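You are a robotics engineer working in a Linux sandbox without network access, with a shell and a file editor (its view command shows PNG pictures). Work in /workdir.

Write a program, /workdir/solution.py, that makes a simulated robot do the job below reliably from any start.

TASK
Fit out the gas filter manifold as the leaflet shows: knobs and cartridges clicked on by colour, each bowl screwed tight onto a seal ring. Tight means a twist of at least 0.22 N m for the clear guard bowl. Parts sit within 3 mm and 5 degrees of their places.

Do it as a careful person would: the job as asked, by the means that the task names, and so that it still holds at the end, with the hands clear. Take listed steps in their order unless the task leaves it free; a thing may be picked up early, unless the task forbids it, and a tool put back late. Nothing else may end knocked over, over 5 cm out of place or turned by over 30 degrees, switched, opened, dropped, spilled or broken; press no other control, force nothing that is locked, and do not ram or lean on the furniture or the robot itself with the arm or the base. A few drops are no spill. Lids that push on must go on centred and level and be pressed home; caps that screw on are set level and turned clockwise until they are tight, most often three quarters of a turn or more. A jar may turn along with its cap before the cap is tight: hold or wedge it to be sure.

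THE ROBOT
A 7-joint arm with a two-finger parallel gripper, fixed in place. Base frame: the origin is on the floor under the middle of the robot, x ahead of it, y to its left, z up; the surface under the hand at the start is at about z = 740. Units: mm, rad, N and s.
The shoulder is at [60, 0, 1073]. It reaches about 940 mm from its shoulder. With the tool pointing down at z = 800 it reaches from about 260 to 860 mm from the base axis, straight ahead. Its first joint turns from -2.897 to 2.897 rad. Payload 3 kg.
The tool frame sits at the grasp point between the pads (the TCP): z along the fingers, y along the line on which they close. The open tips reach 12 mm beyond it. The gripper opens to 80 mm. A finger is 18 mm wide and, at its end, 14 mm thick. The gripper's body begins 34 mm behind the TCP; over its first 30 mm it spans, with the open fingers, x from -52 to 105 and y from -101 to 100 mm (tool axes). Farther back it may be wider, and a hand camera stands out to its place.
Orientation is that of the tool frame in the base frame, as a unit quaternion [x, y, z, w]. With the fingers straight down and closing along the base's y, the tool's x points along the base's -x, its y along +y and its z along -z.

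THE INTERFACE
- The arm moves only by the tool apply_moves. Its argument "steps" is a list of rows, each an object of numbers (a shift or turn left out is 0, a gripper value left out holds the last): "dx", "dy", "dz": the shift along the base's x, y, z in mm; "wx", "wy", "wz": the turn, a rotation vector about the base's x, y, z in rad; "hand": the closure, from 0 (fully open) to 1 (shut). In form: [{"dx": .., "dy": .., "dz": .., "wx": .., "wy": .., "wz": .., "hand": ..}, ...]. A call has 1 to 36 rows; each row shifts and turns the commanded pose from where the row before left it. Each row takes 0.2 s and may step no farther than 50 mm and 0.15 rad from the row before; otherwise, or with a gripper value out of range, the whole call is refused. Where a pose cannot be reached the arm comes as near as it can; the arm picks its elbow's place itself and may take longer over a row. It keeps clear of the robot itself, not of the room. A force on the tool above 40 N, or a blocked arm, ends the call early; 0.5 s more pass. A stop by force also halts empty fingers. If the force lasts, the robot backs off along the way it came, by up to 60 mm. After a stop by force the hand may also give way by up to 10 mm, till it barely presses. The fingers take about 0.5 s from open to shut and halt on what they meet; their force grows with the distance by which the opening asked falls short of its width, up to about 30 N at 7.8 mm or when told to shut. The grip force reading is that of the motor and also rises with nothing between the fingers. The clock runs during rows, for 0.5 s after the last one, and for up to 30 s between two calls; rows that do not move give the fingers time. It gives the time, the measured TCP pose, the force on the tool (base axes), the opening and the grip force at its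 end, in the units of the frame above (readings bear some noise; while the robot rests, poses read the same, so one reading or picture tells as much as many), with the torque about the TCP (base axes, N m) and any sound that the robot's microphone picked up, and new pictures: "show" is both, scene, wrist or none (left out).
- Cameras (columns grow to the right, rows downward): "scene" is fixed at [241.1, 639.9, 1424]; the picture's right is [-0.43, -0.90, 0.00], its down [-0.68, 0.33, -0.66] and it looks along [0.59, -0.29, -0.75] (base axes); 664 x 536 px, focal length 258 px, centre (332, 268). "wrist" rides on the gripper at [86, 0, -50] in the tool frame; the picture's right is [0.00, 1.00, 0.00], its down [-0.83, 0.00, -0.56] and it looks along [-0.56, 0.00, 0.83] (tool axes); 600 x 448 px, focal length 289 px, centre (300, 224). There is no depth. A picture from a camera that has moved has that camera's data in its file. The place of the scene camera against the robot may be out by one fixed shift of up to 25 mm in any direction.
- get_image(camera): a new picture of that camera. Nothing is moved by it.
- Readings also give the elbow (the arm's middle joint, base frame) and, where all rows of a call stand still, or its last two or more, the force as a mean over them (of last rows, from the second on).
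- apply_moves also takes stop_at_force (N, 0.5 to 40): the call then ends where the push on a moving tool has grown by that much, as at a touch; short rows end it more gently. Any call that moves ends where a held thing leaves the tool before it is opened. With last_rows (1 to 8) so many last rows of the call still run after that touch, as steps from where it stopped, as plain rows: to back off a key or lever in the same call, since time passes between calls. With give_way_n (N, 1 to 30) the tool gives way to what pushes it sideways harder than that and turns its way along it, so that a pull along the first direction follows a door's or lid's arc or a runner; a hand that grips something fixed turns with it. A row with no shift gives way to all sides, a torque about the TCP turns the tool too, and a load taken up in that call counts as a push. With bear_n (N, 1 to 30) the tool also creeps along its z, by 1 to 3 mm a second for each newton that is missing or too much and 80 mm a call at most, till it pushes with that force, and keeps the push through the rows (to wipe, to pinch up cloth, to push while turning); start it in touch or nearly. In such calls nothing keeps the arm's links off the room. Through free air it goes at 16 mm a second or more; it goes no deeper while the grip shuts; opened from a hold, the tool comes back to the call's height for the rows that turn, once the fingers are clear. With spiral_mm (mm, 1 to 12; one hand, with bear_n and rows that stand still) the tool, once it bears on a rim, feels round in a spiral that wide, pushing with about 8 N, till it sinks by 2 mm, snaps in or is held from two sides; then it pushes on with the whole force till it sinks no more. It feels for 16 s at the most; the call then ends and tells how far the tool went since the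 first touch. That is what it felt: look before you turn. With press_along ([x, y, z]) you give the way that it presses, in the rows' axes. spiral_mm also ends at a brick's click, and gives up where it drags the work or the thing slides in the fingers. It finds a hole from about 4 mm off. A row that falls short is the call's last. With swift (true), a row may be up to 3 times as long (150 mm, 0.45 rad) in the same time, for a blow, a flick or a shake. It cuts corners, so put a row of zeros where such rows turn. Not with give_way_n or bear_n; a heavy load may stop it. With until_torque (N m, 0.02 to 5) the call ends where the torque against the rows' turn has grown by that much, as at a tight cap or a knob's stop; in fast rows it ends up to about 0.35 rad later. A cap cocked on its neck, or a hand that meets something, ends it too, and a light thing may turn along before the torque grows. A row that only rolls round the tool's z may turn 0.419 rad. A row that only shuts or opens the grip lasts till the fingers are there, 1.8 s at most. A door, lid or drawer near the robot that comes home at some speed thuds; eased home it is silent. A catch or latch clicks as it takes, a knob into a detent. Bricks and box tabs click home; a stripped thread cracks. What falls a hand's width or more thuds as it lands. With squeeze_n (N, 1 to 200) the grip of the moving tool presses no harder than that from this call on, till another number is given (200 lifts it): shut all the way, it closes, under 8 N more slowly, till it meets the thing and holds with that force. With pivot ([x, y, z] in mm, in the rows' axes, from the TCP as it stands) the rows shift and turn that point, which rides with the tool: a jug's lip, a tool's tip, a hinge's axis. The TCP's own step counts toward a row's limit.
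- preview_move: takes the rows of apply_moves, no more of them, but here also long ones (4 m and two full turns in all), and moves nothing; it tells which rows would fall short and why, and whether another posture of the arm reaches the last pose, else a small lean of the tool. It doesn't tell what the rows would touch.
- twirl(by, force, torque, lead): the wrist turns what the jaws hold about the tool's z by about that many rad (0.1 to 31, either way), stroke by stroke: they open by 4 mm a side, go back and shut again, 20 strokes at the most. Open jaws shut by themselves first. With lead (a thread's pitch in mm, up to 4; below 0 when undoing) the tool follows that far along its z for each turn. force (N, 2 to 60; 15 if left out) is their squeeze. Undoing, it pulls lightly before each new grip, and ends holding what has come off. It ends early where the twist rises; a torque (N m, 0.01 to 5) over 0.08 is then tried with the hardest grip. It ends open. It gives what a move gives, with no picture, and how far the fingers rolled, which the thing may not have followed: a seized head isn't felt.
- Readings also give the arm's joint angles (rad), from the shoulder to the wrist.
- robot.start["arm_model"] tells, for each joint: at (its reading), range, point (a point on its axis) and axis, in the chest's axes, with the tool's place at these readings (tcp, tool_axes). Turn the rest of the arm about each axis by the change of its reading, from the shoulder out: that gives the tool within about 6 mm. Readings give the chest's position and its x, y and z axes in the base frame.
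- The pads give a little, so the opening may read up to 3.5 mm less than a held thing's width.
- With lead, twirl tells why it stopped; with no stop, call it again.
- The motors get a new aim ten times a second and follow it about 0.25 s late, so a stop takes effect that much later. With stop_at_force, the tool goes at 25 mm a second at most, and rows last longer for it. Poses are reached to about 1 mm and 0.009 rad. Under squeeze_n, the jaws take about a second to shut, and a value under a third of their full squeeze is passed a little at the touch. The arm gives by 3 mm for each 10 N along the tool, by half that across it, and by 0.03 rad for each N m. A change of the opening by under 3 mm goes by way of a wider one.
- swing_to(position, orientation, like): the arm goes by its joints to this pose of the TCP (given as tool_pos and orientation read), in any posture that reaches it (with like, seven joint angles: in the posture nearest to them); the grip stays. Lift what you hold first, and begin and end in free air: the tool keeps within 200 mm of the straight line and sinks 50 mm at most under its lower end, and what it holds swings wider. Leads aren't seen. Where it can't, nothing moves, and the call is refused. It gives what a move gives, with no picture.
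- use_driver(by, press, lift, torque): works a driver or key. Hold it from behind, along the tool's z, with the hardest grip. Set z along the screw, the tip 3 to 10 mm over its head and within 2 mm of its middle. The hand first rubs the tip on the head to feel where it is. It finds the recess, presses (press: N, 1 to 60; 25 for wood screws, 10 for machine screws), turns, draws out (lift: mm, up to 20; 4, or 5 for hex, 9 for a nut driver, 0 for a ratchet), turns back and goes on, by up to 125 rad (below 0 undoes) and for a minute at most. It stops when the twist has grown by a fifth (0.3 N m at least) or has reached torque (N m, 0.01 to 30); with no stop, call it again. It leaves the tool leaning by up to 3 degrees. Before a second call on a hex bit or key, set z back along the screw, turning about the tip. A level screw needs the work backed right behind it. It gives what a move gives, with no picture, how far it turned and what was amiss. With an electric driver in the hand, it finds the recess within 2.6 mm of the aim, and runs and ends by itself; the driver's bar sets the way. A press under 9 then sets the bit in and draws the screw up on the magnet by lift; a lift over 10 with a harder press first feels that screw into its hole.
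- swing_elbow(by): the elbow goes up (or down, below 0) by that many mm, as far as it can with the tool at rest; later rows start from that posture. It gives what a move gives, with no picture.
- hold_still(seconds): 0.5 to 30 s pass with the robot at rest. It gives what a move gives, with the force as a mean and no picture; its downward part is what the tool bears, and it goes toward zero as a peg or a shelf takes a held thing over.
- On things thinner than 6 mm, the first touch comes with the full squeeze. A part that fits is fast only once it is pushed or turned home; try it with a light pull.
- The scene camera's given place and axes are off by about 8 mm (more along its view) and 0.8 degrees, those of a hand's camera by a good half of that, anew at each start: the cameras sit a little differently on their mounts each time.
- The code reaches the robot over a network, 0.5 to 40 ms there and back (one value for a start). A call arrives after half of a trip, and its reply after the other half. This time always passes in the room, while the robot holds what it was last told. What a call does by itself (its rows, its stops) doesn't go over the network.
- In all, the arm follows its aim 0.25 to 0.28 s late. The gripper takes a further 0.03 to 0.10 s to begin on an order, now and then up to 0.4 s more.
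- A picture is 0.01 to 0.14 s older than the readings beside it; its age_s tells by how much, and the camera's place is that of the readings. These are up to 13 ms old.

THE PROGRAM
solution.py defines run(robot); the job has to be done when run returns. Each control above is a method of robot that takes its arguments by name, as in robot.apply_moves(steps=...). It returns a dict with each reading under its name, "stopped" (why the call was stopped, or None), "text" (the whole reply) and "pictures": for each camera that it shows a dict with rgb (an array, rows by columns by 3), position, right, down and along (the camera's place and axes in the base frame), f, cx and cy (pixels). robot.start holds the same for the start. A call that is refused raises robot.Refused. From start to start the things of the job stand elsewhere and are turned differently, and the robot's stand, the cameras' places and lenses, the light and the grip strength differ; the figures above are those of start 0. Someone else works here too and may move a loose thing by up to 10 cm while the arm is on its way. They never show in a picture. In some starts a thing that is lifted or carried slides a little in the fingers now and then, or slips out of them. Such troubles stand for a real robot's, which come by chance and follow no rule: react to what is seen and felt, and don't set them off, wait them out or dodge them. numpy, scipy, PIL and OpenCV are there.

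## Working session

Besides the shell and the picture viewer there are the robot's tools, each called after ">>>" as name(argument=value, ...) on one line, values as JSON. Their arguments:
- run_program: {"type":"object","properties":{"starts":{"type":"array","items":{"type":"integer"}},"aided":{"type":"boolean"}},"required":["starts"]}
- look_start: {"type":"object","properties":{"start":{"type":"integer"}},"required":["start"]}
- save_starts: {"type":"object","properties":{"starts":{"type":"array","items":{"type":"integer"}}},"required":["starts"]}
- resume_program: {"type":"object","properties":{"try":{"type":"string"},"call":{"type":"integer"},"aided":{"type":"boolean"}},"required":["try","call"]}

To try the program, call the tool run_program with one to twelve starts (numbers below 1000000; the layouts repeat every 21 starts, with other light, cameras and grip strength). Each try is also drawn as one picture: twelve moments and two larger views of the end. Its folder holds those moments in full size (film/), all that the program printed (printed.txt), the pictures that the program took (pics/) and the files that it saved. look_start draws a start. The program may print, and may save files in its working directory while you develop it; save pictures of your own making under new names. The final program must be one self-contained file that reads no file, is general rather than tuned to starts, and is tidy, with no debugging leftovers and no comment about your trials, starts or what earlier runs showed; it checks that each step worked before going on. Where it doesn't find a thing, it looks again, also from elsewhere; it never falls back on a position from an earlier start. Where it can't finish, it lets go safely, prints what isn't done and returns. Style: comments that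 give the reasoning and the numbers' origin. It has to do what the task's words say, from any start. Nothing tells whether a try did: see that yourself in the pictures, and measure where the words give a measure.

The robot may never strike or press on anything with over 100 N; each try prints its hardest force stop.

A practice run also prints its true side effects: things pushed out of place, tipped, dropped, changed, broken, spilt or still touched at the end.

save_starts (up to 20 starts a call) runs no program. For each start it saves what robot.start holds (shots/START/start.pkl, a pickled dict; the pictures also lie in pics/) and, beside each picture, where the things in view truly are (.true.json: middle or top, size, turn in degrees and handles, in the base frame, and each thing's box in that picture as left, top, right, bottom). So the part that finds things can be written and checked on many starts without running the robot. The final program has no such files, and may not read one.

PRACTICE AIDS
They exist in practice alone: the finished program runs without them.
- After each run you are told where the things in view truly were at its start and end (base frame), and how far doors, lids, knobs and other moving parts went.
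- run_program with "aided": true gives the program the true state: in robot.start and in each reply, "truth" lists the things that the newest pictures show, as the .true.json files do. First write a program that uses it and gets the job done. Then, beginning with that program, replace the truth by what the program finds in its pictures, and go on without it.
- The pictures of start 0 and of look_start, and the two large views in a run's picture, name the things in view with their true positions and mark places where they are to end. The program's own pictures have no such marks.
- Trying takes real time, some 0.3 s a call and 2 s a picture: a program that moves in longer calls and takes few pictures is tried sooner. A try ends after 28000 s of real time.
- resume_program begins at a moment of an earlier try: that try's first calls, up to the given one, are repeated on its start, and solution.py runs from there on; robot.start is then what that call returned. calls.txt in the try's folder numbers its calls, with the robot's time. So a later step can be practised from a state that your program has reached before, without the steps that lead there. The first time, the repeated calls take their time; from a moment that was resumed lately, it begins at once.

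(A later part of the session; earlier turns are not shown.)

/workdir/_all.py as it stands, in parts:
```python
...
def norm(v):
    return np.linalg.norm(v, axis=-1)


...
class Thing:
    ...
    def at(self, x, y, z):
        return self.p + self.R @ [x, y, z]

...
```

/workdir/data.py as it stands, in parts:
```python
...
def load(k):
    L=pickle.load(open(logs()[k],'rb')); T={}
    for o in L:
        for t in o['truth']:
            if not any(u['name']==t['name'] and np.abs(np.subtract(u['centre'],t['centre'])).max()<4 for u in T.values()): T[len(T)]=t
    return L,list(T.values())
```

```bash
cd /workdir; cat src/1_base.py src/2_arm.py
```

```text
import itertools

import cv2
import numpy as np
from scipy import ndimage
from scipy.linalg import block_diag
from scipy.spatial.transform import Rotation

UP = np.array([0.0, 0.0, 1.0])
DOWN = np.diag([-1.0, 1.0, -1.0])  # fingers down, hand camera on the robot's side
TABLE = 740.0                      # the table top, as the task gives it


class Trouble(Exception):
    """A step did not work; the caller looks again or gives the step up."""


def norm(v):
    return np.linalg.norm(v, axis=-1)


def unit(v):
    v = np.asarray(v, float)
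    return v / np.maximum(norm(v), 1e-9)[..., None]


def turn(rotvec):
    return Rotation.from_rotvec(rotvec).as_matrix()


def rotvec(matrix):
    return Rotation.from_matrix(matrix).as_rotvec()


def yawed(angle):
    return turn(np.multiply.outer(angle, UP))


def angle_between(a, b):
    return np.arctan2(norm(np.cross(a, b)), np.sum(a * b, -1))


def swing(a, b):
    """Rotation vector of the shortest turn from direction a to direction b."""
    return unit(np.cross(a, b)) * angle_between(a, b)[..., None]


def across(axis):
    """Two unit vectors square to the axis and to each other."""
    first = unit(np.cross(axis, [0.31, 0.57, 0.76]))  # any direction no part rests in
    return first, np.cross(axis, first)


def ramp(x, low, high):
    return np.clip((x - low) / (high - low), 0, 1)


def grid(*axes):
    return np.stack(np.meshgrid(*axes, indexing="ij"), -1).reshape(-1, len(axes))


def span(low, high, step):
    """Even steps from low to high, both included, none longer than step."""
    return np.linspace(low, high, int(np.ceil((high - low) / step)) + 1)


# ---------------------------------------------------------------------------
# The arm
# ---------------------------------------------------------------------------

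class Kinematics:
    """The arm's own model, for judging many tool poses without moving."""

    def __init__(self, start):
        model = start["arm_model"]
        origin, axes = np.array(start["chest position"]), np.array(start["chest axes"])
        self.zero = np.array(model["at"])
        self.low, self.high = np.array(model["range"]).T
        self.points = origin + np.array(model["point"]) @ axes
        self.axes = unit(np.array(model["axis"]) @ axes)
        self.tcp = origin + np.array(model["tcp"]) @ axes
        self.tool = (np.array(model["tool_axes"]) @ axes).T
        self.shoulder = self.points[0]

    def forward(self, q):
        """Joint points, joint axes, TCP and tool axes for rows of joint angles."""
        R, t = np.tile(np.eye(3), (len(q), 1, 1)), np.zeros((len(q), 3))
        points, axes = [], []
        for point, axis, angle in zip(self.points, self.axes, (q - self.zero).T):
            points.append(R @ point + t)
            axes.append(R @ axis)
            R = R @ turn(np.outer(angle, axis))
            t = points[-1] - R @ point
        return np.stack(points, 1), np.stack(axes, 1), R @ self.tcp + t, R @ self.tool

    def polar(self, p, R):
        """A pose as (bearing, radius, height, lean x, lean y, roll) about the shoulder.

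        Paths that are straight in these keep the arm's shape and never wind the last
        joint past its ends; the roll is unwrapped about the middle of that joint's range.
        """
        offset = p - self.shoulder
        bearing = np.arctan2(offset[..., 1], offset[..., 0])
        local = yawed(-bearing) @ R
        lean = swing(-UP, local[..., 2])
        level = turn(-lean) @ local
        middle = -(self.low[6] + self.high[6]) / 2
        roll = np.arctan2(-level[..., 0, 1], level[..., 1, 1])
        roll = (roll - middle + np.pi) % (2 * np.pi) - np.pi + middle
        return np.stack([bearing, norm(offset[..., :2]), p[..., 2], lean[..., 0], lean[..., 1], roll], -1)

    def pose(self, polar):
        bearing, radius, height, lean_x, lean_y, roll = np.moveaxis(polar, -1, 0)
        p = np.stack([self.shoulder[0] + radius * np.cos(bearing),
                      self.shoulder[1] + radius * np.sin(bearing), height], -1)
        lean = turn(np.stack([lean_x, lean_y, 0 * roll], -1))
        return p, yawed(bearing) @ lean @ yawed(roll) @ DOWN

    def solve(self, p, R):
        """Elbow-up joint angles for rows of poses, and the strain of each (inf: out of reach)."""
        polar = self.polar(p, R)
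        q = np.tile([0, 0.4, 0, 2.0, 0, 0.8, 0], (len(p), 1))
        q[:, 0], q[:, 6] = polar[:, 0], -polar[:, 5]
        for _ in range(30):
            points, axes, tcp, tool = self.forward(q)
            # 300 mm weigh as much as one radian, about the length of a link.
            miss = np.c_[(p - tcp) / 300, rotvec(R @ tool.transpose(0, 2, 1))]
            J = np.concatenate([np.cross(axes, tcp[:, None] - points) / 300, axes], 2)
            inverse = J @ np.linalg.inv(J.transpose(0, 2, 1) @ J + 1e-3 * np.eye(6))
            relax = -q * [0, 0, 0.3, 0, 0.1, 0, 0]  # spare freedom keeps the arm in one plane
            rest = miss - np.einsum("nji,nj->ni", J, relax)
            step = relax + np.einsum("nji,ni->nj", inverse, rest)
            q = q + step / np.maximum(1, np.abs(step).max(1) / 0.35)[:, None]
            q[:, 3] = np.maximum(q[:, 3], 0.6)  # the elbow is straight at 0.47
            q = np.clip(q, self.low + 0.12, self.high - 0.12)
        room = np.minimum(q - self.low, self.high - q).min(1)
        # With joint 6 near zero the hand lines up with the forearm, and joint 5 may flip.
        strain = (ramp(q[:, 5], 0.4, -0.1) + ramp(q[:, 3], 1.0, 0.6)
                  + ramp(np.abs(q[:, 4]), 0.9, 1.7) + ramp(room, 0.45, 0.12))
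        reached = (norm(miss) < 0.006) & (q[:, 5] > -0.15) & (np.abs(q[:, 4]) < 1.8)
        return q, np.where(reached, strain, np.inf)


class Arm:
    """Sends moves, and keeps track of the commanded and the measured pose."""

    def __init__(self, robot):
        self.robot = robot
        self.model = Kinematics(robot.start)
        self.note(robot.start)
        self.take_aim()

    def note(self, reply):
        self.reply = reply
        self.p = np.array(reply["tool_pos"], float)
        self.R = Rotation.from_quat(reply["orientation"]).as_matrix()
        self.width = reply["gripper_width"]
        self.force = np.array(reply.get("mean force", reply["contact_force"]), float)
        self.heard = str(reply.get("heard", ""))
        return reply

    def take_aim(self):
        """After a stop the robot commands the pose that it measures."""
        self.aim_p, self.aim_R = self.p.copy(), self.R.copy()

    def rows(self, poses):
        p, R, rows = self.aim_p, self.aim_R, []
        for next_p, next_R in poses:
            values = np.r_[next_p - p, rotvec(next_R @ R.T)]
            rows.append(dict(zip(("dx", "dy", "dz", "wx", "wy", "wz"), map(float, values))))
            p, R = next_p, next_R
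        return rows

    def follow(self, poses, **options):
        """Runs through the poses, a row each. Returns why it stopped early, or None."""
        heard = ""
        for first in range(0, len(poses), 36):
            piece = poses[first:first + 36]
            self.note(self.robot.apply_moves(steps=self.rows(piece), **options))
            self.heard = heard = heard + self.heard
            if self.reply["stopped"]:
                self.take_aim()
                return self.reply["stopped"]
            self.aim_p, self.aim_R = piece[-1]
        return None

    def line(self, p, R=None, step=30.0, rest=0, **options):
        """Straight to a pose in rows of at most step mm, then so many rows at rest."""
        R = self.aim_R if R is None else R
        shift, twist = p - self.aim_p, rotvec(R @ self.aim_R.T)
        count = int(max(1, np.ceil(norm(shift) / step), np.ceil(norm(twist) / min(0.12, step / 100))))
        poses = [(self.aim_p + shift * s, turn(twist * s) @ self.aim_R) for s in np.arange(1, count + 1) / count]
        return self.follow(poses + poses[-1:] * rest, **options)

    def shift(self, by, **options):
        return self.line(self.aim_p + by, **options)

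    def settle(self, p, R, within=0.5):
        """Joint friction leaves the tool up to 3 mm off: aims beside the pose till it is there."""
        for _ in range(5):
            miss, twist = p - self.p, rotvec(R @ self.R.T)
            if norm(miss) < within and norm(twist) < 0.012 * within:
                break
            if self.line(self.aim_p + 0.8 * miss, turn(0.7 * twist) @ self.aim_R, step=1.5, rest=1):
                raise Trouble("the hand met something")

    def jaws(self, opening, **options):
        closure = float(np.clip(1 - opening / 80, 0, 1))
        self.note(self.robot.apply_moves(steps=[{"hand": closure}], **options))
        if self.reply["stopped"]:
            self.take_aim()

    def can_follow(self, poses):
        """Asks the robot itself, since it picks its own elbow."""
        stride = int(np.ceil(len(poses) / 35))
        rows = self.rows(poses[stride - 1:-1:stride] + poses[-1:])
        return "would fall short" not in self.robot.preview_move(steps=rows)

    def swing_to(self, p, R):
        """By the joints into the elbow-up posture; only for free air."""
        q, _ = self.model.solve(p[None], R[None])
        try:
            self.note(self.robot.swing_to(position=p.tolist(), like=q[0].tolist(),
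                                          orientation=Rotation.from_matrix(R).as_quat().tolist()))
        except self.robot.Refused as refusal:
            raise Trouble(f"the arm cannot get there ({refusal})")
        self.take_aim()
```

```bash
cd /workdir; cat src/3_view.py src/4_shapes.py
```

```text
# ---------------------------------------------------------------------------
# Pictures of the hand camera
# ---------------------------------------------------------------------------

SHADES = ("green", "orange", "blue", "brass", "white", "black", "grey")
FULL = 40  # grey levels of a shade map that make one clear edge


def finger_boxes(opening):
    """Low and high corners of the fingers in the tool frame; they thicken toward the palm."""
    inner = opening / 2
    boxes = [((-9.5, inner, -4), (9.5, inner + 14.5, 12.3)),
             ((-10.5, inner, -16), (10.5, inner + 22, -4)),
             ((-11, inner, -34), (11, inner + 28, -16))]
    return boxes + [((low[0], -high[1], low[2]), (high[0], -low[1], high[2])) for low, high in boxes]


def shade_maps(rgb):
    """How much each pixel looks like each of SHADES, and how much like the bare table."""
    level = np.log(cv2.GaussianBlur(rgb, (0, 0), 0.6) + 8)
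    red, blue, light = level[..., 0] - level[..., 1], level[..., 2] - level[..., 1], level.mean(2)
    # The blue table is the reference for colour cast and exposure. Against white
    # it reads 0.18 less red and 0.125 more blue than green, in log units.
    table = (red > -0.4) & (red < -0.05) & (blue - red > 0.12) & (np.abs(blue - 0.13) < 0.15) & (light > 4.3)
    if table.mean() > 0.03:
        red, blue = red - np.median(red[table]) - 0.18, blue - np.median(blue[table]) + 0.125
        light = light - np.median(light[table])
    else:
        light = light - np.median(light)
    green = ramp(-np.maximum(red, blue), 0.08, 0.35)
    orange = ramp(red, 0.25, 0.55)  # brass reads 0.22, the orange parts 0.6
    navy = ramp(blue, 0.25, 0.5)
    brass = ramp(-blue, 0.25, 0.7) * (1 - orange) * (1 - green)
    plain = 1 - ramp(np.maximum(np.abs(red), np.abs(blue)), 0.28, 0.45)
    grey = plain * ramp(blue - red, 0.24, 0.12)
    # Relative to the table, the boards read -0.25 in light and black plastic -0.6 or less.
    white = plain * (np.clip(light + 0.8, 0, 1.3) / 0.3 + 0.7 * grey)
    black = plain * (np.clip(0.2 - light, 0, 1.4) / 0.35 + 0.7 * grey)
    maps = np.stack([1.5 * green, 1.5 * orange, 1.5 * navy, 1.5 * brass, white, black, 1.2 * grey])
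    bare = plain * ramp(blue - red, 0.15, 0.23) * (light > -0.8)
    return (maps * FULL).astype(np.uint8), (bare * 255).astype(np.uint8)


class View:
    """One picture, with the camera's pose corrected by its mounting error."""

    def __init__(self, picture, arm, mount):
        self.rgb = np.array(picture["rgb"], np.uint8)
        self.maps, self.bare = shade_maps(self.rgb.astype(np.float32))
        self.f = picture["f"]
        self.centre = np.array([picture["cx"], picture["cy"]]) - 0.5  # pixel centres are whole numbers
        self.given_eye = np.array(picture["position"], float)
        self.given_axes = Rotation.from_matrix(np.array([picture[k] for k in ("right", "down", "along")]).T).as_matrix()
        self.fingers = [arm.p + grid(*zip(*box)) @ arm.R.T for box in finger_boxes(arm.width)]
        self.remount(mount)

    def remount(self, mount):
        """mount: shift and rotation vector of the camera, in its own axes."""
        self.eye = self.given_eye + self.given_axes @ mount[:3]
        self.axes = self.given_axes @ turn(mount[3:])
        hidden = np.ones(self.bare.shape, np.uint8)
        hidden[1:-1, 1:-1] = 0
        for corners in self.fingers:
            cv2.fillConvexPoly(hidden, cv2.convexHull(np.int32(np.round(self.project(corners)))), 1)
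        self.open = cv2.dilate(hidden, np.ones((5, 5), np.uint8)) == 0

    def project(self, points):
        local = (points - self.eye) @ self.axes
        return self.f * local[..., :2] / np.maximum(local[..., 2:], 1e-3) + self.centre

    def pixels(self, points):
        """Row and column of each point; those outside land on the masked border."""
        rows, columns = self.open.shape
        column, row = np.moveaxis(np.clip(self.project(points) + 0.5, 0, [columns - 1, rows - 1]).astype(int), -1, 0)
        return row, column

    def sees(self, points):
        return self.open[self.pixels(points)]

    def on_plane(self, image, plan, height):
        """The image laid onto a level plane, in the cells of a Plan."""
        camera = np.array([[self.f, 0, self.centre[0]], [0, self.f, self.centre[1]], [0, 0, 1]])
        corner = np.r_[plan.corner, height] - self.eye
        warp = camera @ self.axes.T @ np.c_[[0, plan.cell, 0], [plan.cell, 0, 0], corner]
        laid = cv2.warpPerspective(image, warp, (plan.size, plan.size), flags=cv2.INTER_LINEAR | cv2.WARP_INVERSE_MAP)
        cells = np.arange(plan.size)
        laid[np.add.outer(cells * warp[2, 1], cells * warp[2, 0]) + warp[2, 2] < 1] = 0  # behind the camera
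        return laid

    def contrast(self, points, normals, shades, reach):
        """How clearly each outline point parts its shade from the surroundings, and which are in sight."""
        inner, outer = self.pixels(points - 2 * normals), self.pixels(points + reach * normals)  # some rims are 4 mm thin
        step = self.maps[(shades, *inner)].astype(np.float32) - self.maps[(shades, *outer)] * normals.any(-1)
        return np.clip(step / FULL, -0.3, 1), self.open[inner] & self.open[outer]

    def edges(self, points, normals, shades, reach):
        """Offset in mm of the likeliest edge along each normal, its weight, and the pixels per mm."""
        steps = np.arange(-reach - 2, reach + 2.01, 0.5)
        middle = self.project(points)
        stride = self.project(points + normals) - middle
        scale = np.maximum(norm(stride), 1e-6)
        line = (middle[:, None] + (stride / scale[:, None])[:, None] * steps[:, None]).astype(np.float32)

        def read(image):
            return cv2.remap(image, line, None, cv2.INTER_LINEAR).astype(np.float32)

        def slope(values):
            return ndimage.gaussian_filter1d(values, 1.4, axis=1, order=1, mode="nearest") * 2

        change = norm(slope(read(self.rgb)))
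        shade = np.choose(shades[:, None], [read(layer) for layer in self.maps])
        fitting = ramp(-slope(shade), 0, 0.25 * FULL) + 0.05
        peak = (change >= np.roll(change, 1, 1)) & (change >= np.roll(change, -1, 1)) & (np.abs(steps) <= reach)
        merit = peak * np.sqrt(change) * fitting * np.exp(-(steps / reach) ** 2)
        best, each = merit.argmax(1).clip(1, len(steps) - 2), np.arange(len(points))
        before, at, after = (change[each, best + k] for k in (-1, 0, 1))
        offset = steps[best] + 0.25 * np.clip((after - before) / np.maximum(2 * at - before - after, 1e-6), -2, 2)
        in_sight = read(self.open.view(np.uint8))[each, best] > 0
        weight = in_sight * peak[each, best] * ramp(at, 2, 12) * np.minimum(fitting[each, best] * 2, 1)
        return offset / scale, weight, scale


class Plan:
    """A square grid over the table; rows run along x and columns along y."""

    def __init__(self, centre, reach, cell):
        self.cell, self.size = cell, int(2 * reach / cell)
        self.corner = centre[:2] - reach

    def cells(self, points):
        index = np.clip((points[..., :2] - self.corner) / self.cell + 0.5, 0, self.size - 1).astype(int)
        return index[..., 0], index[..., 1]

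    def points(self, cells):
        return self.corner + cells * self.cell

    def disc(self, radius):
        side = 2 * int(round(radius / self.cell)) + 1
        return cv2.getStructuringElement(cv2.MORPH_ELLIPSE, (side, side))


# ---------------------------------------------------------------------------
# The things, as measured in close pictures and with the fingers
# ---------------------------------------------------------------------------

STATIONS = {"green": -88.0, "orange": 0.0, "blue": 88.0}  # along the manifold's y
STEM_ROW, PORT_ROW = -36.0, 24.0                          # along its x, away from the robot
DECK = 26.0                                               # the height of its body


class Shape:
    """The edges by which a thing shows in a picture, and the solids that it fills.

    Its frame stands in the middle of its underside. Each edge point lies on a level circle,
    at an angle that may depend on where the eye is: so one list gives the outline of a
    drum from any side. A straight edge is a row of circles without radius.
    """

    def __init__(self, kind, colour=None):
        self.kind, self.colour = kind, colour
        self.marks, self.drums, self.slabs = [], [], []

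    def mark(self, shade, centre, radius, angle, spread=0, follows=0, upright=0, axial=0, face=0, sign=1, erect=0):
        """Edge points at angle + spread * (angle to the silhouette) + follows * (angle to the eye).

        upright: the edge runs along the axis. axial: it bounds the shade at its top (1) or bottom (-1).
        face: it shows only from above (1) or below (-1). erect: only while the thing stands (1) or lies (-1).
        sign: the shade is inside the circle (1), outside it (-1), or on it with no edge there (0).
        """
        columns = (*centre, radius, angle, spread, follows, upright, axial, face, sign, erect, SHADES.index(shade))
        self.marks = np.array([*self.marks, *np.stack(np.broadcast_arrays(*np.atleast_1d(*columns)), 1)])

    def circle(self, shade, height, radius, count, at=(0, 0), **options):
        self.mark(shade, (*at, height), radius, np.arange(count) * 2 * np.pi / count, **options)

    def band(self, shade, low, high, radius, count, free=(), at=(0, 0), **options):
        """The outline of a drum; free lists its ends (-1, 1) that no other drum covers."""
        along = (np.arange(count) + 0.5) / count * 2 - 1
        for end, height in ((-1, low), (1, high)):
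            centre = (*at, height)
            self.mark(shade, centre, radius, 0, along, follows=1, axial=end, face=-end * (end in free), **options)
            if end in free:
                self.mark(shade, centre, radius, np.pi * (1 + along), -along, follows=1, face=end, **options)
        for height in span(low, high, max(6, (high - low) / 8))[1:-1]:
            self.mark(shade, (*at, height), radius, 0, [-1, 1], follows=1, upright=1, **options)

    def rectangle(self, shade, height, half_x, half_y):
        for side in (0, 1):
            sign, along = 1 - 2 * side, np.linspace(-0.92, 0.92, 12)
            self.mark(shade, (sign * half_x, along * half_y, height), 0, side * np.pi)
            self.mark(shade, (along[::2] * half_x, sign * half_y, height), 0, sign * np.pi / 2)
        self.slabs.append((0, half_x, half_y, height))

    def outline(self, p, R, eye):
        """For rows of poses: edge points, their outward normals square to the sight, and which show."""
        centres = self.marks[:, :3]
        radius, angle, spread, follows, upright, axial, face, sign, _, _ = self.marks[:, 3:].T
        to_eye = np.einsum("kj,kji->ki", eye - p, R)[:, None] - centres
        distance = np.maximum(norm(to_eye[..., :2]), 1e-6)
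        angle = (angle + spread * np.arccos(np.minimum(radius / distance, 1))
                 + follows * np.arctan2(to_eye[..., 1], to_eye[..., 0]))
        cos, sin, zero = np.cos(angle), np.sin(angle), np.zeros_like(angle)
        radial = np.stack([cos, sin, zero], -1)
        tangent = np.where(upright[:, None] > 0, UP, np.stack([-sin, cos, zero], -1))
        normals = unit(np.cross(tangent, to_eye - radius[:, None] * radial))
        outward = np.where(axial != 0, axial * normals[..., 2], sign * np.sum(normals * radial, -1))
        shown = (face * to_eye[..., 2] >= 0) & ((distance > 1.3 * radius) | (upright + np.abs(axial) == 0))
        back = R.transpose(0, 2, 1)
        points = p[:, None] + (centres + radius[:, None] * radial) @ back
        return points, np.sign(outward)[..., None] * normals @ back, shown & self.suits(R)

    def suits(self, R):
        """Which marks belong to each row's posture."""
        return np.outer(np.abs(R[:, 2, 2]) - 0.75, self.marks[:, -2]) >= 0

    def usual(self, R):
        """The marks that show from above: the measure against which a pose's edges are counted."""
        return self.suits(R) & (self.marks[:, -4] >= 0)

    @property
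    def shades(self):
        return self.marks[:, -1].astype(int)

    def round(self, length, radius):
        """Declares the shape a part: one drum round its axis."""
        self.length, self.radius = length, radius
        self.drums.append((0, 0, 0, length, radius))
        return self


def knob(colour):
    shape = Shape("knob", colour)
    shape.band(colour, 0, 16.5, 12, 9, free=(-1, 1))
    shape.circle("white", 17, 6, 12, face=1)
    return shape.round(17, 12.5)


def cartridge(colour):
    shape = Shape("cartridge", colour)
    shape.band(colour, 0, 16, 13, 7, free=(-1,))
    shape.band(colour, 78, 95, 13, 7, free=(1,))
    shape.band("white", 56, 73, 12.4, 5)
    for height in (8, 87):
        shape.circle(colour, height, 4, 4, sign=0)
    return shape.round(95, 13)


def ring():
    shape = Shape("ring")
    shape.band("black", 0, 4, 21.5, 12, free=(-1, 1))
    shape.circle("black", 4, 17, 20, face=1, sign=-1)
    shape.circle("black", 0, 17, 20, face=-1, sign=-1)
    return shape.round(4, 21.5)


def bowl():
    """The collar is a mirror: it shines only where it faces up."""
    shape = Shape("bowl")
    shape.band("black", 101, 119, 21, 12, free=(-1, 1))
    shape.band("grey", 0, 14, 22.5, 6, free=(-1, 1), erect=1)
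    for height, face in ((14, 1), (0, -1)):
        shape.circle("white", height, 22, 10, face=face, erect=1)
        shape.circle("white", height, 17.3, 10, face=face, sign=-1, erect=1)
    for height, end in ((14, 1), (0, -1)):
        shape.mark("white", (0, 0, height), 22.5, 0, span(-0.6, 0.6, 0.12), follows=1, axial=end, erect=-1)
    for height in span(25, 90, 16):
        shape.mark("grey", (0, 0, height), 20, 0, [-1, 1], follows=1, upright=1, erect=-1)
    return shape.round(119, 22.5)


def manifold():
    shape = Shape("manifold")
    shape.rectangle("white", DECK, 57.5, 140)
    shape.slabs.append((PORT_ROW, 9, 165, 22))  # the gas fittings at its ends
    for colour, y in STATIONS.items():
        shape.circle(colour, DECK + 0.3, 17.8, 24, at=(STEM_ROW, y))
        shape.band("brass", DECK, DECK + 12, 16.4, 6, free=(-1, 1), at=(PORT_ROW, y))
        shape.drums += [(STEM_ROW, y, DECK, DECK + 6, 8), (STEM_ROW, y, DECK, DECK + 16, 3),
                        (PORT_ROW, y, DECK, DECK + 12, 16.4), (PORT_ROW, y, DECK, DECK + 22, 4)]
    return shape


def board(row, radius, height):
    """A board with three studs in a row: cartridge pegs or ring pedestals."""
    shape = Shape("board")
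    shape.rectangle("grey", 10, 85, 110)
    shape.drums += [(row, y, 10, height, radius) for y in (-74, 0, 74)]
    return shape


class Thing:
    """A shape at the pose where it is believed to be."""

    def __init__(self, shape, p, R):
        self.shape, self.p, self.R = shape, p, R
        self.standing = False  # squarely on a level support
        self.fitted = False

    def __str__(self):
        return " ".join(filter(None, (self.shape.colour, self.shape.kind)))

    @property
    def axis(self):
        return self.R[:, 2]

    @property
    def middle(self):
        return self.at(0, 0, self.shape.length / 2)

    def at(self, x, y, z):
        return self.p + self.R @ [x, y, z]

    def covers(self, points, margin):
        """Which points lie in a part, or within the margin of it."""
        local = (points - self.p) @ self.R
        return ((norm(local[..., :2]) < self.shape.radius + margin)
                & (np.abs(local[..., 2] - self.shape.length / 2) < self.shape.length / 2 + margin))

    def hides(self, points, eye):
        """Which points lie behind a part, seen from the eye."""
        rays = unit(points - eye)
        nearest = rays @ (self.middle - eye)
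        depths = nearest[:, None] + span(-1, 1, 0.1) * np.hypot(self.shape.length / 2, self.shape.radius)
        in_front = depths < norm(points - eye)[:, None]
        return (self.covers(eye + rays[:, None] * depths[..., None], 1.5) & in_front).any(1)


def drum_skin(low, high, radius, step):
    """Points on the side and the ends of an upright drum."""
    angle, height = grid(span(0, 2 * np.pi, step / max(radius, 1)), span(low, high, step)).T
    ends = grid(span(-radius, radius, step), span(-radius, radius, step), [low, high])
    return np.r_[np.c_[radius * np.cos(angle), radius * np.sin(angle), height], ends[norm(ends[:, :2]) < radius]]


def lowest(shape, p, axis):
    """Height of a part's lowest point, for rows of poses."""
    rise = axis[..., 2]
    return p[..., 2] + np.minimum(rise, 0) * shape.length - shape.radius * np.sqrt(np.maximum(1 - rise ** 2, 0))
```

```bash
cd /workdir; cat src/5_find.py src/6_scene.py
```

```text
# ---------------------------------------------------------------------------
# Finding things in pictures: seeds, then a coarse search, then a fit to the edges
# ---------------------------------------------------------------------------

def likeness(shape, p, R, views, reach, others=()):
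    """Mean edge contrast of rows of poses: near 1 for a plain sight of the thing, 0 for none."""
    total, seen, usual = np.zeros(len(p)), np.zeros(len(p)), shape.usual(R)
    for view in views:
        points, normals, shown = shape.outline(p, R, view.eye)
        contrast, in_sight = view.contrast(points, normals, shape.shades, reach)
        for other in others:
            in_sight = in_sight & ~other.hides(points[0], view.eye)
        # A mark that the pose turns away counts 0.4: less than one found, more than one missed.
        total += np.sum(((contrast - 0.4) * shown + 0.4 * usual) * in_sight, 1)
        seen += np.sum(usual * in_sight, 1)
    return total / np.maximum(seen, 0.5 * len(views) * usual.sum(1))  # a glimpse of a corner proves little


def seeds(views, shade, plan, heights, size, floor):
    """Middles of blobs of about that size above the floor that show the shade from all sides; the best first."""
    # Black begins above the boards' grey; the colours are full at 1.5.
    low, high = (2.2, 3.2) if shade == "black" else (0.1, 1.0)
    total, count = np.zeros((2, len(heights), plan.size, plan.size), np.float32)
    for view in views:
        image = np.float32(np.dstack([ramp(view.maps[SHADES.index(shade)] / FULL, low, high) * view.open, view.open]))
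        for layer, height in enumerate(heights):
            laid = view.on_plane(image, plan, height)
            total[layer] += laid[..., 0]
            count[layer] += laid[..., 1]
    agreed = (total / np.maximum(count, min(3, len(views)))) ** 2 * (heights[:, None, None] > floor)
    blur = size / plan.cell / 4
    blobs = ndimage.gaussian_filter(agreed, blur, mode=("constant" if len(heights) > 1 else "nearest", "nearest", "nearest"))
    blobs -= ndimage.gaussian_filter(blobs, (0, 3 * blur, 3 * blur))
    cells = np.argwhere((blobs == ndimage.maximum_filter(blobs, 5)) & (blobs > 0.02))
    cells = cells[np.argsort(-blobs[tuple(cells.T)])]
    return np.c_[plan.points(cells[:, 1:]), heights[cells[:, 0]]]


def climb(score, p, R, pivot, spread, random):
    """Improves rows of poses by breeding the best. spread: mm and rad, each about the base's axes."""
    for size in (1, 0.8, 0.6, 0.45, 0.3, 0.2, 0):
        scores = score(p, R, max(2.0, 4.5 * size))
        best = np.argsort(-scores)[:10]
        if size == 0:
            return scores[best[0]], p[best[0]], R[best[0]]
        parents = np.repeat(best, 9)
        step = random.normal(size=(len(parents), 6)) * spread * size
        step[::9] = 0
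        centres = p[parents] + R[parents] @ pivot + step[:, :3]
        R = turn(step[:, 3:]) @ R[parents]
        p = centres - R @ pivot


def search_part(shape, seed, views, random):
    """The best pose of a part with its coloured or black piece near a seed, and its likeness."""
    views = sorted((view for view in views if view.sees(seed)), key=lambda view: norm(view.eye - seed))[:6]
    anchors = {"cartridge": (8, 40, 87), "bowl": (110,)}.get(shape.kind, (shape.length / 2,))
    tilt = min(7 / shape.length, 0.2)
    level = yawed(random.uniform(0, 2 * np.pi, 300))[:, 0]
    # Standing comes first and gets a bonus: a free pose fits stray edges a little better.
    postures = [(np.tile(UP, (120, 1)), 0, 0.06), (unit(level + random.normal(size=(300, 1)) * 0.1 * UP), tilt, 0),
                (unit(random.normal(size=(300, 3))), tilt, 0), (np.tile(-UP, (60, 1)), 0, 0)]

    def score(p, R, reach):
        return likeness(shape, p, R, views, reach) * (lowest(shape, p, R[:, :, 2]) > TABLE - 3)

    found = [(0, None)]
    for axes, tilt, bonus in postures:
        axes = axes if shape.kind != "ring" else axes[axes[:, 2] > 0.5]  # a ring has no top or bottom
        p = seed + random.normal(size=axes.shape) * shape.radius / 4 - random.choice(anchors, (len(axes), 1)) * axes
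        sunk = TABLE - lowest(shape, p, axes)
        p[:, 2] += np.maximum(sunk, 0)
        resting = (sunk < 15) & (sunk > -55)  # nothing to rest on is higher than the manifold's nipples
        if len(views) > 1 and resting.sum() > 5:
            R = turn(swing(UP + [1e-6, 0, 0], axes[resting]))
            value, p, R = climb(score, p[resting], R, UP * shape.length / 2, [3, 3, 3, tilt, tilt, tilt], random)
            found.append((value + bonus, Thing(shape, p, R)))
            found[-1][1].standing = bonus > 0
    return max(found, key=lambda pair: pair[0])


def leeway(shift, twist, axes=np.eye(3)):
    """How far a pose may be out along and about three axes, as the columns of a 6 x 6 matrix."""
    return np.kron(np.eye(2), axes) * np.r_[np.broadcast_to(shift, 3), np.broadcast_to(twist, 3)]


def fit(thing, views, freedom, others=(), pivot=np.zeros(3), reaches=(4, 3, 2, 2, 2), mount=None):
    """Moves a thing within its leeway till its outline lies on the edges in the pictures.

    Given a mount, the camera's mounting error is solved for as well and written into it.
    Returns, for each view, the share of the outline that found an edge within a pixel.
    """
    start, R, shape = thing.at(*pivot), thing.R, thing.shape
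    if mount is not None:
        freedom = block_diag(freedom, leeway(8, 0.015))  # the task's figures for a camera's error
    x = np.zeros(freedom.shape[1])
    for reach in reaches:
        rows, misses, weights, shares = [], [], [], []
        for view in views:
            points, normals, shown = (a[0] for a in shape.outline(thing.p[None], thing.R[None], view.eye))
            shown &= view.sees(points) & normals.any(1)
            for other in others:
                shown &= ~other.hides(points, view.eye)
            offset, weight, scale = view.edges(points, normals, shape.shades, reach)
            row = np.c_[normals, np.cross(points - thing.at(*pivot), normals)]
            if mount is not None:
                row = np.c_[row, -normals @ view.axes, -np.cross(points - view.eye, normals) @ view.axes]
            rows.append(row @ freedom * scale[:, None])
            misses.append(offset * scale)
            weights.append(weight * shown)
            shares.append(np.sum((weights[-1] > 0.2) & (np.abs(misses[-1]) < 1)) / max(shown.sum(), 12))
        rows, misses, weights = map(np.concatenate, (rows, misses, weights))
        step, trust = np.zeros_like(x), weights
        for _ in range(4):  # edges count as good to half a pixel; stray ones fade out
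            weighted = rows.T * trust / 0.5 ** 2
            step = np.linalg.solve(weighted @ rows + np.eye(len(x)), weighted @ misses - x)
            trust = weights / (1 + ((misses - rows @ step) / (0.25 * reach)) ** 2)
        x = x + step
        change = freedom @ x
        thing.R = turn(change[3:6]) @ R
        thing.p = start + change[:3] - thing.R @ pivot
        if mount is not None:
            mount += (freedom @ step)[6:]
            for view in views:
                view.remount(mount)
    return np.array(shares)


def search_manifold(view, random):
    """The manifold in one picture, from any of its coloured discs, with its likeness."""
    shape, plan = manifold(), Plan(view.eye, 700, 4)
    yaws, found = yawed(np.arange(0, 2 * np.pi, 0.04)), [(0, None)]
    for colour, y in STATIONS.items():
        for seed in seeds([view], colour, plan, np.array([TABLE + DECK]), 36, TABLE)[:4]:
            # The height stays free, since the camera's place is not yet known well.
            value, p, R = climb(lambda p, R, reach: likeness(shape, p, R, [view], reach),
                                seed - yaws @ [STEM_ROW, y, DECK], yaws, UP * DECK, [3, 3, 4, 0, 0, 0.02], random)
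            found.append((value, Thing(shape, p, R)))
    return max(found, key=lambda pair: pair[0])


# ---------------------------------------------------------------------------
# What is where on the table
# ---------------------------------------------------------------------------

def distance_to(mask, plan):
    return cv2.distanceTransform(np.uint8(~mask), cv2.DIST_L2, 5) * plan.cell


class Scene:
    """The manifold, the boards and the parts, and a height map of all that the hand could hit."""

    def __init__(self, manifold_, random):
        self.manifold, self.random = manifold_, random
        self.plan = Plan(manifold_.p, 760, 2)
        self.boards, self.parts = [], []

    def map_table(self, views):
        """Finds the boards, the table's extent, and whatever else stands on it."""
        plan = self.plan
        bare = np.sort([view.on_plane(view.bare * view.open, plan, TABLE) for view in views], 0)
        bare = ndimage.binary_opening(bare[-1] / 2 + bare[-2] / 2 > 110, plan.disc(4))
        patches, _ = ndimage.label(bare)
        bare = patches == 1 + np.argmax(np.bincount(patches[bare] - 1))
        hull = cv2.convexHull(np.argwhere(bare)[:, ::-1].astype(np.int32))
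        self.table = cv2.fillConvexPoly(np.zeros(bare.shape, np.uint8), hull, 1) > 0
        self.boards = self.find_boards(views, self.table & ~bare)
        known = self.ground() > TABLE
        # Anything wider than a part is a heap: the leaflet, a tub. A heap is taken as 85 mm
        # high at its edge (a tub's wall) and as steep as the leaflet, up to the leaflet's top.
        strange = self.table & ~bare & (distance_to(known, plan) > 6)
        heaps = distance_to(distance_to(~strange, plan) > 32, plan) < 34
        self.into_heap = distance_to(self.table & ~heaps, plan) * heaps
        self.heaps = TABLE + heaps * np.minimum(85 + 2 * self.into_heap, 275)
        self.bare = bare

    def find_boards(self, views, covered):
        """The two wide, dark patches; the one beyond the manifold's blue end carries the rings."""
        plan = self.plan
        dark, count = sum(view.on_plane(np.float32(np.dstack([
            (view.maps[SHADES.index("black")] > FULL * 1.2) & view.open, view.open])), plan, TABLE + 10)
            for view in views).transpose(2, 0, 1)
        patch = cv2.blur(np.float32(covered & (dark > 0.5 * count)), (int(170 / plan.cell),) * 2)
        shape, boards = board(0, 0, 0), []
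        while len(boards) < 2 and patch.max() > 0.4:
            cell = np.unravel_index(cv2.GaussianBlur(patch, (0, 0), 10).argmax(), patch.shape)
            patch[norm(np.indices(patch.shape).T - cell).T * plan.cell < 220] = 0
            seed = np.r_[plan.points(np.array(cell)), TABLE]
            near = sorted(views, key=lambda view: norm(view.eye - seed))[:5]
            R = np.tile(yawed(span(-1.5, 1.5, 0.06)) @ self.manifold.R, (12, 1, 1))
            p = seed + self.random.normal(size=(len(R), 3)) * [8, 8, 0]
            value, p, R = climb(lambda p, R, reach: likeness(shape, p, R, near, 2 * reach),
                                p, R, np.zeros(3), [8, 8, 0, 0, 0, 0.05], self.random)
            with_rings = (p - self.manifold.p) @ self.manifold.R[:, 1] > 0
            boards.append(Thing(board(-38, 20, 18) if with_rings else board(42, 3, 19), p, R))
            fit(boards[-1], near, leeway([5, 5, 0], [0, 0, 0.03]))
        return boards

    def find_parts(self, shape, count, views):
        """Adds up to so many loose parts of a shape, the plainest first."""
        def taken(point):
            return any(part.covers(point, 5) for part in self.parts)

        plan = Plan(self.manifold.p, 700, 5)
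        cells = self.plan.cells(plan.points(np.indices((plan.size,) * 2).transpose(1, 2, 0)))
        floor = np.where(self.table & (self.into_heap < 25), self.ground(), np.inf)[cells]
        size = {"ring": 44, "bowl": 30}.get(shape.kind, 20)
        heights = TABLE + np.arange(2, 140 if shape.length > 50 else 70, plan.cell)
        found = []
        for seed in seeds(views, shape.colour or "black", plan, heights, size, floor):
            plain = [part for value, part in found if value > 0.7]
            if len(plain) >= count or len(found) > count + 7:
                break
            if not taken(seed) and not any(part.covers(seed, 5) for part in plain):
                found.append(search_part(shape, seed, views, self.random))
        self.debug = found
        for value, part in sorted(found, key=lambda pair: -pair[0]):
            if count and value > 0.25 and not taken(part.middle):
                self.refine(part, views)
                part.value = value
                self.parts.append(part)
                count -= 1

    def refine(self, part, views):
        """Fits a loose part to the pictures that show it."""
        views = [view for view in views if view.sees(part.middle)]
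        others = [other for other in self.parts if other is not part]
        if part.standing:
            foot = part.p + 0.7 * part.shape.radius * yawed(span(0, 6, 0.3))[:, 0]
            part.p[2] = np.sort(self.ground()[self.plan.cells(foot)])[-6]
            return fit(part, views, leeway([3, 3, 0], 0), others)
        return fit(part, views, leeway(3, min(0.2, 6 / part.shape.length)), others, UP * part.shape.length / 2)

    def ground(self):
        return self.relief([self.manifold, *self.boards])

    def relief(self, things):
        """Height map of the things."""
        heights = np.full((self.plan.size,) * 2, TABLE, np.float32)
        for thing in things:
            for x, half_x, half_y, top in thing.shape.slabs:
                points = grid(x + span(-half_x, half_x, 1.3), span(-half_y, half_y, 1.3), [top])
                points = thing.p + points @ thing.R.T
                np.maximum.at(heights, self.plan.cells(points), points[:, 2])
            for x, y, low, high, radius in thing.shape.drums:
                points = thing.p + ([x, y, 0] + drum_skin(low, high, radius, 1.3)) @ thing.R.T
                np.maximum.at(heights, self.plan.cells(points), points[:, 2])
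        return heights
```

```bash
cd /workdir; cat dev_survey.py lib.py data.py t_parts.py t_show.py sub.py both.sh m2.py sheet.py
```

```text
import pickle
def run(robot):
    arm=Arm(robot); K=arm.model; log=[robot.start]; notes=[]
    def J(): return np.round(arm.reply['joint angles'],2).tolist()
    def posture():
        q,_=K.solve(arm.p[None],arm.R[None])
        if abs(arm.reply['joint angles'][2]-q[0,2])>0.4:
            j0=J(); t0=arm.reply['t']; p,R=arm.aim_p,arm.aim_R
            if 0:
                arm.note(robot.swing_elbow(by=100)); notes.append(('elbow',j0,J(),round(arm.reply['t']-t0,1),np.round(arm.p-p,1).tolist(),arm.reply['text'][:0]))
            else:
                arm.swing_to(p,R); notes.append(('swing',j0,J(),round(arm.reply['t']-t0,1),np.round(arm.p-p,1).tolist()))
    def goto(p,R):
        a,b=K.polar(arm.aim_p,arm.aim_R),K.polar(p,R)
        s=np.linspace(0,1,50)[:,None]; P,Q=K.pose(a+(b-a)*s)
        n=int(max(1,np.ceil(norm(np.diff(P,axis=0)).max()*49/45),np.ceil(norm(rotvec(Q[1:]@Q[:-1].transpose(0,2,1))).max()*49/.14)))
        P,Q=K.pose(a+(b-a)*np.arange(1,n+1)[:,None]/n); poses=list(zip(P,Q))
        st=arm.follow(poses+poses[-1:]*2,show='wrist'); log.append(arm.reply)
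        if st or norm(arm.p-p)>5: print('miss',st,np.round(arm.p-p,1),J())
        posture()
    def vantage(target,heading,pitch,dist):
        for extra in np.arange(0,1,.1):
            R=yawed(heading)@turn([0,0.597-pitch-extra,0])@DOWN
            p=target-R@(np.array([86,0,-51])+dist*np.array([-.562,0,.827]))
            if K.solve(p[None],R[None])[1][0]<1.0: return goto(p,R)
        print('no view')
    arm.line(np.r_[arm.p[:2],max(arm.p[2],1040)])
    posture()
    m=[t for t in robot.start['truth'] if 'manifold' in t['name']]
    for b in (0.5,1.0,-0.5):
        if m: break
        goto(*K.pose(np.array([b,480,1060,0,0,0]))); m=[t for t in log[-1]['truth'] if 'manifold' in t['name']]
    yaw=np.radians(m[0]['yaw']+90); c=np.r_[m[0]['centre'][:2],740]
    M=lambda x,y,z: c+yawed(yaw)@[x,y,z]
    bearing=lambda p: np.arctan2(p[1],p[0]-60)
    T=M(0,0,26)
    for h,pi,d in [(0,.55,330),(1.2,.55,290),(1.2,.2,290),(-1.2,.2,290),(-1.2,.55,290)]: vantage(T,bearing(T)+h,pi,d)
    for y in(-330,330):
        T=M(20,y,60)
        for h,pi,d in [(-1.1,.55,370),(0,.7,380),(0,.25,370),(1.1,.55,370)][::1 if y<0 else -1]: vantage(T,bearing(T)+h,pi,d)
    pickle.dump(log,open('log.pkl','wb'))
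    open('notes.txt','w').write('\n'.join(map(str,notes)))
# dev: loads src into one namespace
import glob
exec(compile(''.join(open(f).read() for f in sorted(glob.glob('/workdir/src/[0-9]*.py'))),'/workdir/_all.py','exec'))
open('/workdir/_all.py','w').write(''.join(open(f).read() for f in sorted(glob.glob('/workdir/src/[0-9]*.py'))))
from data import logs,load
from sheet import sheet
import time,sys,pickle
np.set_printoptions(precision=2,suppress=True,linewidth=200)
class FakeArm:
    def __init__(s,o): s.p=np.array(o['tool_pos'],float); s.R=Rotation.from_quat(o['orientation']).as_matrix(); s.width=o['gripper_width']
def mkview(o,mount): return View(o['pictures']['wrist'],FakeArm(o),mount)
def overlay(view,things,zoom=1,centre=None,half=None):
    im=view.rgb.copy(); im[~view.open]=im[~view.open]//2+np.uint8([60,0,60])
    x0=y0=0
    if centre is not None:
        c=view.project(centre); x0=int(np.clip(c[0]-half,0,600-2*half)); y0=int(np.clip(c[1]-half,0,448-2*half)); im=im[y0:y0+2*half,x0:x0+2*half]
    im=cv2.resize(im,None,fx=zoom,fy=zoom,interpolation=cv2.INTER_CUBIC)
    for t in things:
        P,N,S=t.shape.outline(t.p[None],t.R[None],view.eye)
        for u in view.project(P[0][S[0]]):
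            u=(u-[x0,y0]+.5)*zoom-.5
            if abs(u).max()<5000: cv2.circle(im,tuple(np.int32(np.round(u*16))),int(16*(0.7 if zoom<2 else 1.3)),(255,255,0) if t.shape.kind!='manifold' else (255,0,255),-1,cv2.LINE_AA,4)
    return im[::-1,::-1]
import pickle,glob,numpy as np
def logs():
    fs=sorted(glob.glob('runs/009_*/log.pkl')+glob.glob('runs/011_*/log.pkl')+glob.glob('runs/012_*/log.pkl'),key=lambda f:int(f.split('start')[1].split('/')[0])%21)
    return {int(f.split('start')[1].split('/')[0])%21:f for f in fs}
def load(k):
    L=pickle.load(open(logs()[k],'rb')); T={}
    for o in L:
        for t in o['truth']:
            if not any(u['name']==t['name'] and np.abs(np.subtract(u['centre'],t['centre'])).max()<4 for u in T.values()): T[len(T)]=t
    return L,list(T.values())
from lib import *
cal=pickle.load(open('cal.pkl','rb')); out={}
for k in map(int,sys.argv[1:]) if sys.argv[1:] else range(21):
    L,T=load(k); mount,p,R=cal[k]; rng=np.random.default_rng(0)
    V=[mkview(o,mount) for o in L[-13:]]
    S=Scene(Thing(manifold(),p,R),rng); t0=time.time(); S.map_table(V); line=[]; fals=[]
    for shape,n in [(cartridge(c),1) for c in STATIONS]+[(knob(c),1) for c in STATIONS]+[(ring(),3),(bowl(),3)]:
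        n0=len(S.parts); S.find_parts(shape,n,V)
        rest=[v for v,q in S.debug if q is not None and q not in S.parts and not any(z.covers(q.middle,5) for z in S.parts)]
        fals.append(max(rest+[0]))
        if len(S.parts)<n0+n: line.append(f'MISSING {shape.kind}')
    for q in S.parts:
        c=[t for t in T if t['name'].endswith(q.shape.kind) and (q.shape.colour is None or t['name'].startswith(q.shape.colour))]
        t=min(c,key=lambda t:norm(q.middle-t['centre'])); e=norm(q.middle-t['centre']); dt=np.degrees(np.arccos(q.axis[2]))-t['tilt']
        line.append(f"{q.shape.kind[0]}{q.value:.2f}"+(f"[{e:.1f},{dt:.0f}deg,T{t['tilt']}]" if e>1.5 or abs(dt)>3 else ''))
    print(k,' '.join(line),'| false',np.array(fals),round(time.time()-t0),flush=True)
    pickle.dump([(q.shape.kind,q.shape.colour,q.p,q.R) for q in S.parts]+[('board',None,b.p,b.R) for b in S.boards],open(f'v/parts{k}.pkl','wb'))
from lib import *
cal=pickle.load(open('cal.pkl','rb')); ims=[]
kind=sys.argv[1]; half=int(sys.argv[2])
for k in map(int,sys.argv[3:]):
    L,T=load(k); mount,p,R=cal[k]
    V=[mkview(o,mount) for o in L[-13:]]
    P=[Thing({'knob':knob,'cartridge':cartridge}[a](c) if c else {'bowl':bowl,'ring':ring}[a](),p,R) for a,c,p,R in pickle.load(open(f'v/parts{k}.pkl','rb')) if a!='board']
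    t=[t for t in T if t['name'].endswith(kind) and t['tilt']>20][0]; c=np.array(t['centre'])
    for v in sorted([v for v in V if v.sees(c)],key=lambda v:norm(v.eye-c))[:5]:
        ims.append(overlay(v,[q for q in P if q.shape.kind==kind],180//half,c,half))
    while len(ims)%5: ims.append(ims[-1]*0)
sheet(ims,5)
def sub(f,a,b):
    s=open(f).read(); assert s.count(a)==1,(f,s.count(a),a); open(f,'w').write(s.replace(a,b))
def between(f,a,b,new):
    s=open(f).read(); i=s.index(a); j=s.index(b,i) if b else len(s); open(f,'w').write(s[:i]+new+s[j:])
#!/bin/bash
export OMP_NUM_THREADS=1 OPENBLAS_NUM_THREADS=1; python3 $1 0 1 2 3 4 5 6 7 8 9 10 > v/o1 2>&1 & python3 $1 11 12 13 14 15 16 17 18 19 20 > v/o2 2>&1; wait; cat v/o1 v/o2
import sys
from PIL import Image, ImageDraw
# usage: m2.py out cols scale dir idx...  (wrist pictures turned upright)
out=sys.argv[1]; cols=int(sys.argv[2]); sc=float(sys.argv[3]); d=sys.argv[4]
import glob
ims=[]
for k in sys.argv[5:]:
    f=glob.glob(f'{d}/pics/{int(k):03d}_*.png'); f=[x for x in f if 'wrist' in x] or f
    im=Image.open(f[0]).convert('RGB')
    if 'wrist' in f[0]: im=im.rotate(180)
    im=im.resize((int(600*sc),int(448*sc)),Image.LANCZOS); ImageDraw.Draw(im).text((3,3),k,fill=(255,255,0)); ims.append(im)
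w,h=ims[0].size
W=Image.new('RGB',(w*cols,h*((len(ims)+cols-1)//cols)))
for k,im in enumerate(ims): W.paste(im,((k%cols)*w,(k//cols)*h))
W.save(out)
import sys
from data import *
from PIL import Image, ImageDraw
def sheet(ims,cols,sc=1,out='v/a.png',labels=None):
    w=int(max(i.shape[1] for i in ims)*sc); h=int(max(i.shape[0] for i in ims)*sc)
    W=Image.new('RGB',(w*cols,h*((len(ims)+cols-1)//cols)))
    for k,a in enumerate(ims):
        im=Image.fromarray(np.ascontiguousarray(a)); im=im.resize((int(a.shape[1]*sc),int(a.shape[0]*sc)),Image.LANCZOS)
        if labels: ImageDraw.Draw(im).text((3,3),str(labels[k]),fill=(255,255,0))
        W.paste(im,((k%cols)*w,(k//cols)*h))
    W.save(out)
if __name__=='__main__':
    ims=[];lab=[]
    for k in map(int,sys.argv[1].split(',')):
        L,T=load(k)
        for i in map(int,sys.argv[2].split(',')): ims.append(L[i]['pictures']['wrist']['rgb'][::-1,::-1]); lab.append((k,i))
    sheet(ims,int(sys.argv[3]),float(sys.argv[4]),labels=lab)
```

View /workdir/start0/pics/000_scene.png

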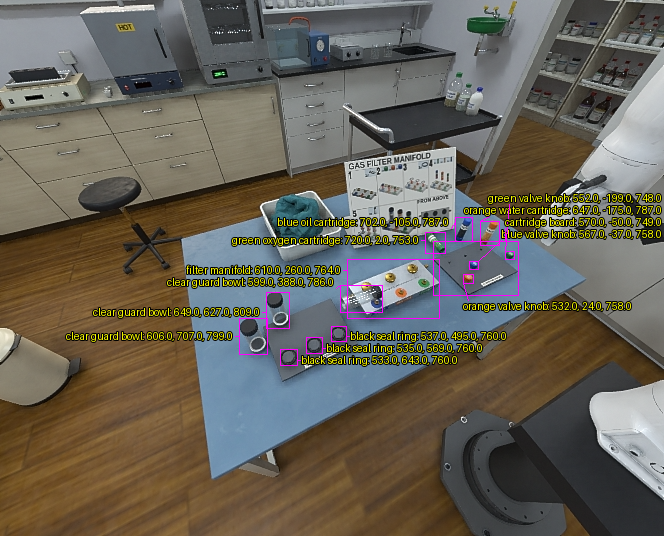

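```bash
cd /workdir; cat lay.py; python3 - <<'E'
from lib import *
cal=pickle.load(open('cal.pkl','rb'))
for k in range(21):
    L,T=load(k); mount,p,R=cal[k]
    s=f"{k} M({p[0]:.0f},{p[1]:.0f}) R={norm(p[:2]-[60,0]):.0f} yaw={np.degrees(np.arctan2(R[1,0],R[0,0])):.0f} brg={np.degrees(np.arctan2(p[1],p[0]-60)):.0f} | "
    for a,c,pp,RR in pickle.load(open(f'v/parts{k}.pkl','rb')):
        if a=='board': continue
        tilt=np.degrees(np.arccos(RR[2,2]))
        if tilt>10:
            l=(pp-p)@R; ax=RR[:,2]@R
            s+=f"{c or ''} {a} at({l[0]:.0f},{l[1]:.0f},{pp[2]:.0f}) R={norm(pp[:2]-[60,0]):.0f} tilt {tilt:.0f} az {np.degrees(np.arctan2(ax[1],ax[0])):.0f}; "
    print(s)
print(L[0]['truth'][:3])
E
```

```text
import json,pickle,numpy as np,sys
for s in range(5,26):
    d=pickle.load(open(f'shots/{s}/start.pkl','rb'))
    th=json.load(open(f'shots/{s}/pics/000_scene.true.json'))['things']
    for t in json.load(open(f'shots/{s}/pics/000_wrist.true.json'))['things']:
        if not any(u['name']==t['name'] and u['centre']==t['centre'] for u in th): th.append(t)
    m=[t for t in th if 'manifold' in t['name']]
    if not m: print(s,'no manifold seen',[t['name'] for t in th]); continue
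    m=m[0]
    a=np.radians(m['yaw']+90); c=np.array(m['centre'][:2]); Rm=np.array([[np.cos(a),np.sin(a)],[-np.sin(a),np.cos(a)]])
    sh=np.array(d['arm_model']['point'][0])+d['chest position']
    out=[]
    for t in sorted(th,key=lambda t:(t['name'].split()[-1],t['name'])):
        k=t['name'].split()[-1]
        if k not in('knob','cartridge','bowl','ring'): continue
        p=Rm@(np.array(t['centre'][:2])-c); R=np.hypot(*(np.array(t['centre'][:2])-sh[:2]))
        tag={'knob':'K','cartridge':'C','bowl':'B','ring':'r'}[k]+(t['name'][0] if k in('knob','cartridge') else '')
        if k=='ring' and t['tilt']<3: out.append(f"r R{R:.0f}"); continue
        out.append(f"{tag}({p[0]:.0f},{p[1]:.0f},{t['centre'][2]-740:.0f})R{R:.0f}"+(f" T{t['tilt']}" if t['tilt']>2 else ''))
    print(s,'M',m['centre'][:2],round(m['yaw']+90),'shz',round(sh[2]),'|',' '.join(out))
0 M(610,260) R=609 yaw=-0 brg=25 | green cartridge at(63,-253,754) R=612 tilt 91 az -7;  bowl at(-8,187,785) R=703 tilt 90 az -93; 
1 M(560,210) R=543 yaw=-1 brg=23 | 
2 M(560,160) R=525 yaw=0 brg=18 | 
3 M(560,160) R=525 yaw=-1 brg=18 | orange knob at(-127,-248,747) R=380 tilt 29 az -180;  bowl at(61,328,762) R=746 tilt 91 az 2; 
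4 M(545,-318) R=580 yaw=-46 brg=-33 | blue cartridge at(63,-307,754) R=656 tilt 90 az 1;  bowl at(52,421,763) R=824 tilt 90 az 2; 
5 M(354,510) R=589 yaw=45 brg=60 | green cartridge at(47,-227,754) R=620 tilt 91 az -2;  bowl at(-43,413,762) R=772 tilt 92 az 91; 
6 M(610,260) R=608 yaw=0 brg=25 | orange knob at(-137,-232,752) R=414 tilt 89 az 180; 
7 M(610,210) R=589 yaw=-0 brg=21 | orange knob at(-127,-235,748) R=422 tilt 32 az -178; 
8 M(354,509) R=588 yaw=45 brg=60 | green cartridge at(45,-148,755) R=615 tilt 91 az 5; orange knob at(-132,-206,746) R=441 tilt 33 az -180; 
9 M(610,211) R=589 yaw=0 brg=21 | orange knob at(-141,-234,760) R=411 tilt 152 az 4; 
10 M(424,580) R=685 yaw=46 brg=58 | blue knob at(-114,-355,746) R=593 tilt 30 az -176;  bowl at(34,202,763) R=784 tilt 92 az -29; 
11 M(610,160) R=573 yaw=-0 brg=16 | blue knob at(-134,-301,752) R=439 tilt 89 az 175;  bowl at(-5,422,762) R=798 tilt 92 az 91; 
12 M(318,544) R=602 yaw=45 brg=65 |  bowl at(58,298,763) R=800 tilt 91 az 3; 
13 M(560,260) R=564 yaw=0 brg=27 | orange cartridge at(42,-428,755) R=571 tilt 92 az -86; green knob at(-33,-425,746) R=499 tilt 28 az -90; 
14 M(389,474) R=577 yaw=45 brg=55 | 
15 M(424,509) R=626 yaw=45 brg=54 | orange knob at(-146,-251,752) R=493 tilt 87 az -171; blue knob at(-130,-311,746) R=529 tilt 30 az -179;  bowl at(38,324,762) R=783 tilt 91 az -0; 
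16 M(610,211) R=589 yaw=0 brg=21 | 
17 M(389,474) R=576 yaw=45 brg=55 |  bowl at(66,367,762) R=789 tilt 91 az 6; 
18 M(560,260) R=563 yaw=-0 brg=27 | 
19 M(318,545) R=603 yaw=45 brg=65 | blue cartridge at(18,-325,754) R=600 tilt 91 az -2;  bowl at(59,214,762) R=751 tilt 91 az -0; 
20 M(610,210) R=589 yaw=0 brg=21 | 
[{'name': 'black seal ring', 'centre': [503.0, 605.0, 760.0], 'size': [43.0, 43.0, 4.0], 'yaw': -79.0, 'tilt': 0, 'foot_top_z': [758.0, 762.0]}, {'name': 'black seal ring', 'centre': [518.0, 533.0, 760.0], 'size': [43.0, 43.0, 4.0], 'yaw': -79.0, 'tilt': 0, 'foot_top_z': [758.0, 762.0]}, {'name': 'black seal ring', 'centre': [532.0, 460.0, 760.0], 'size': [43.0, 43.0, 4.0], 'yaw': -79.0, 'tilt': 0, 'foot_top_z': [758.0, 762.0]}]
```

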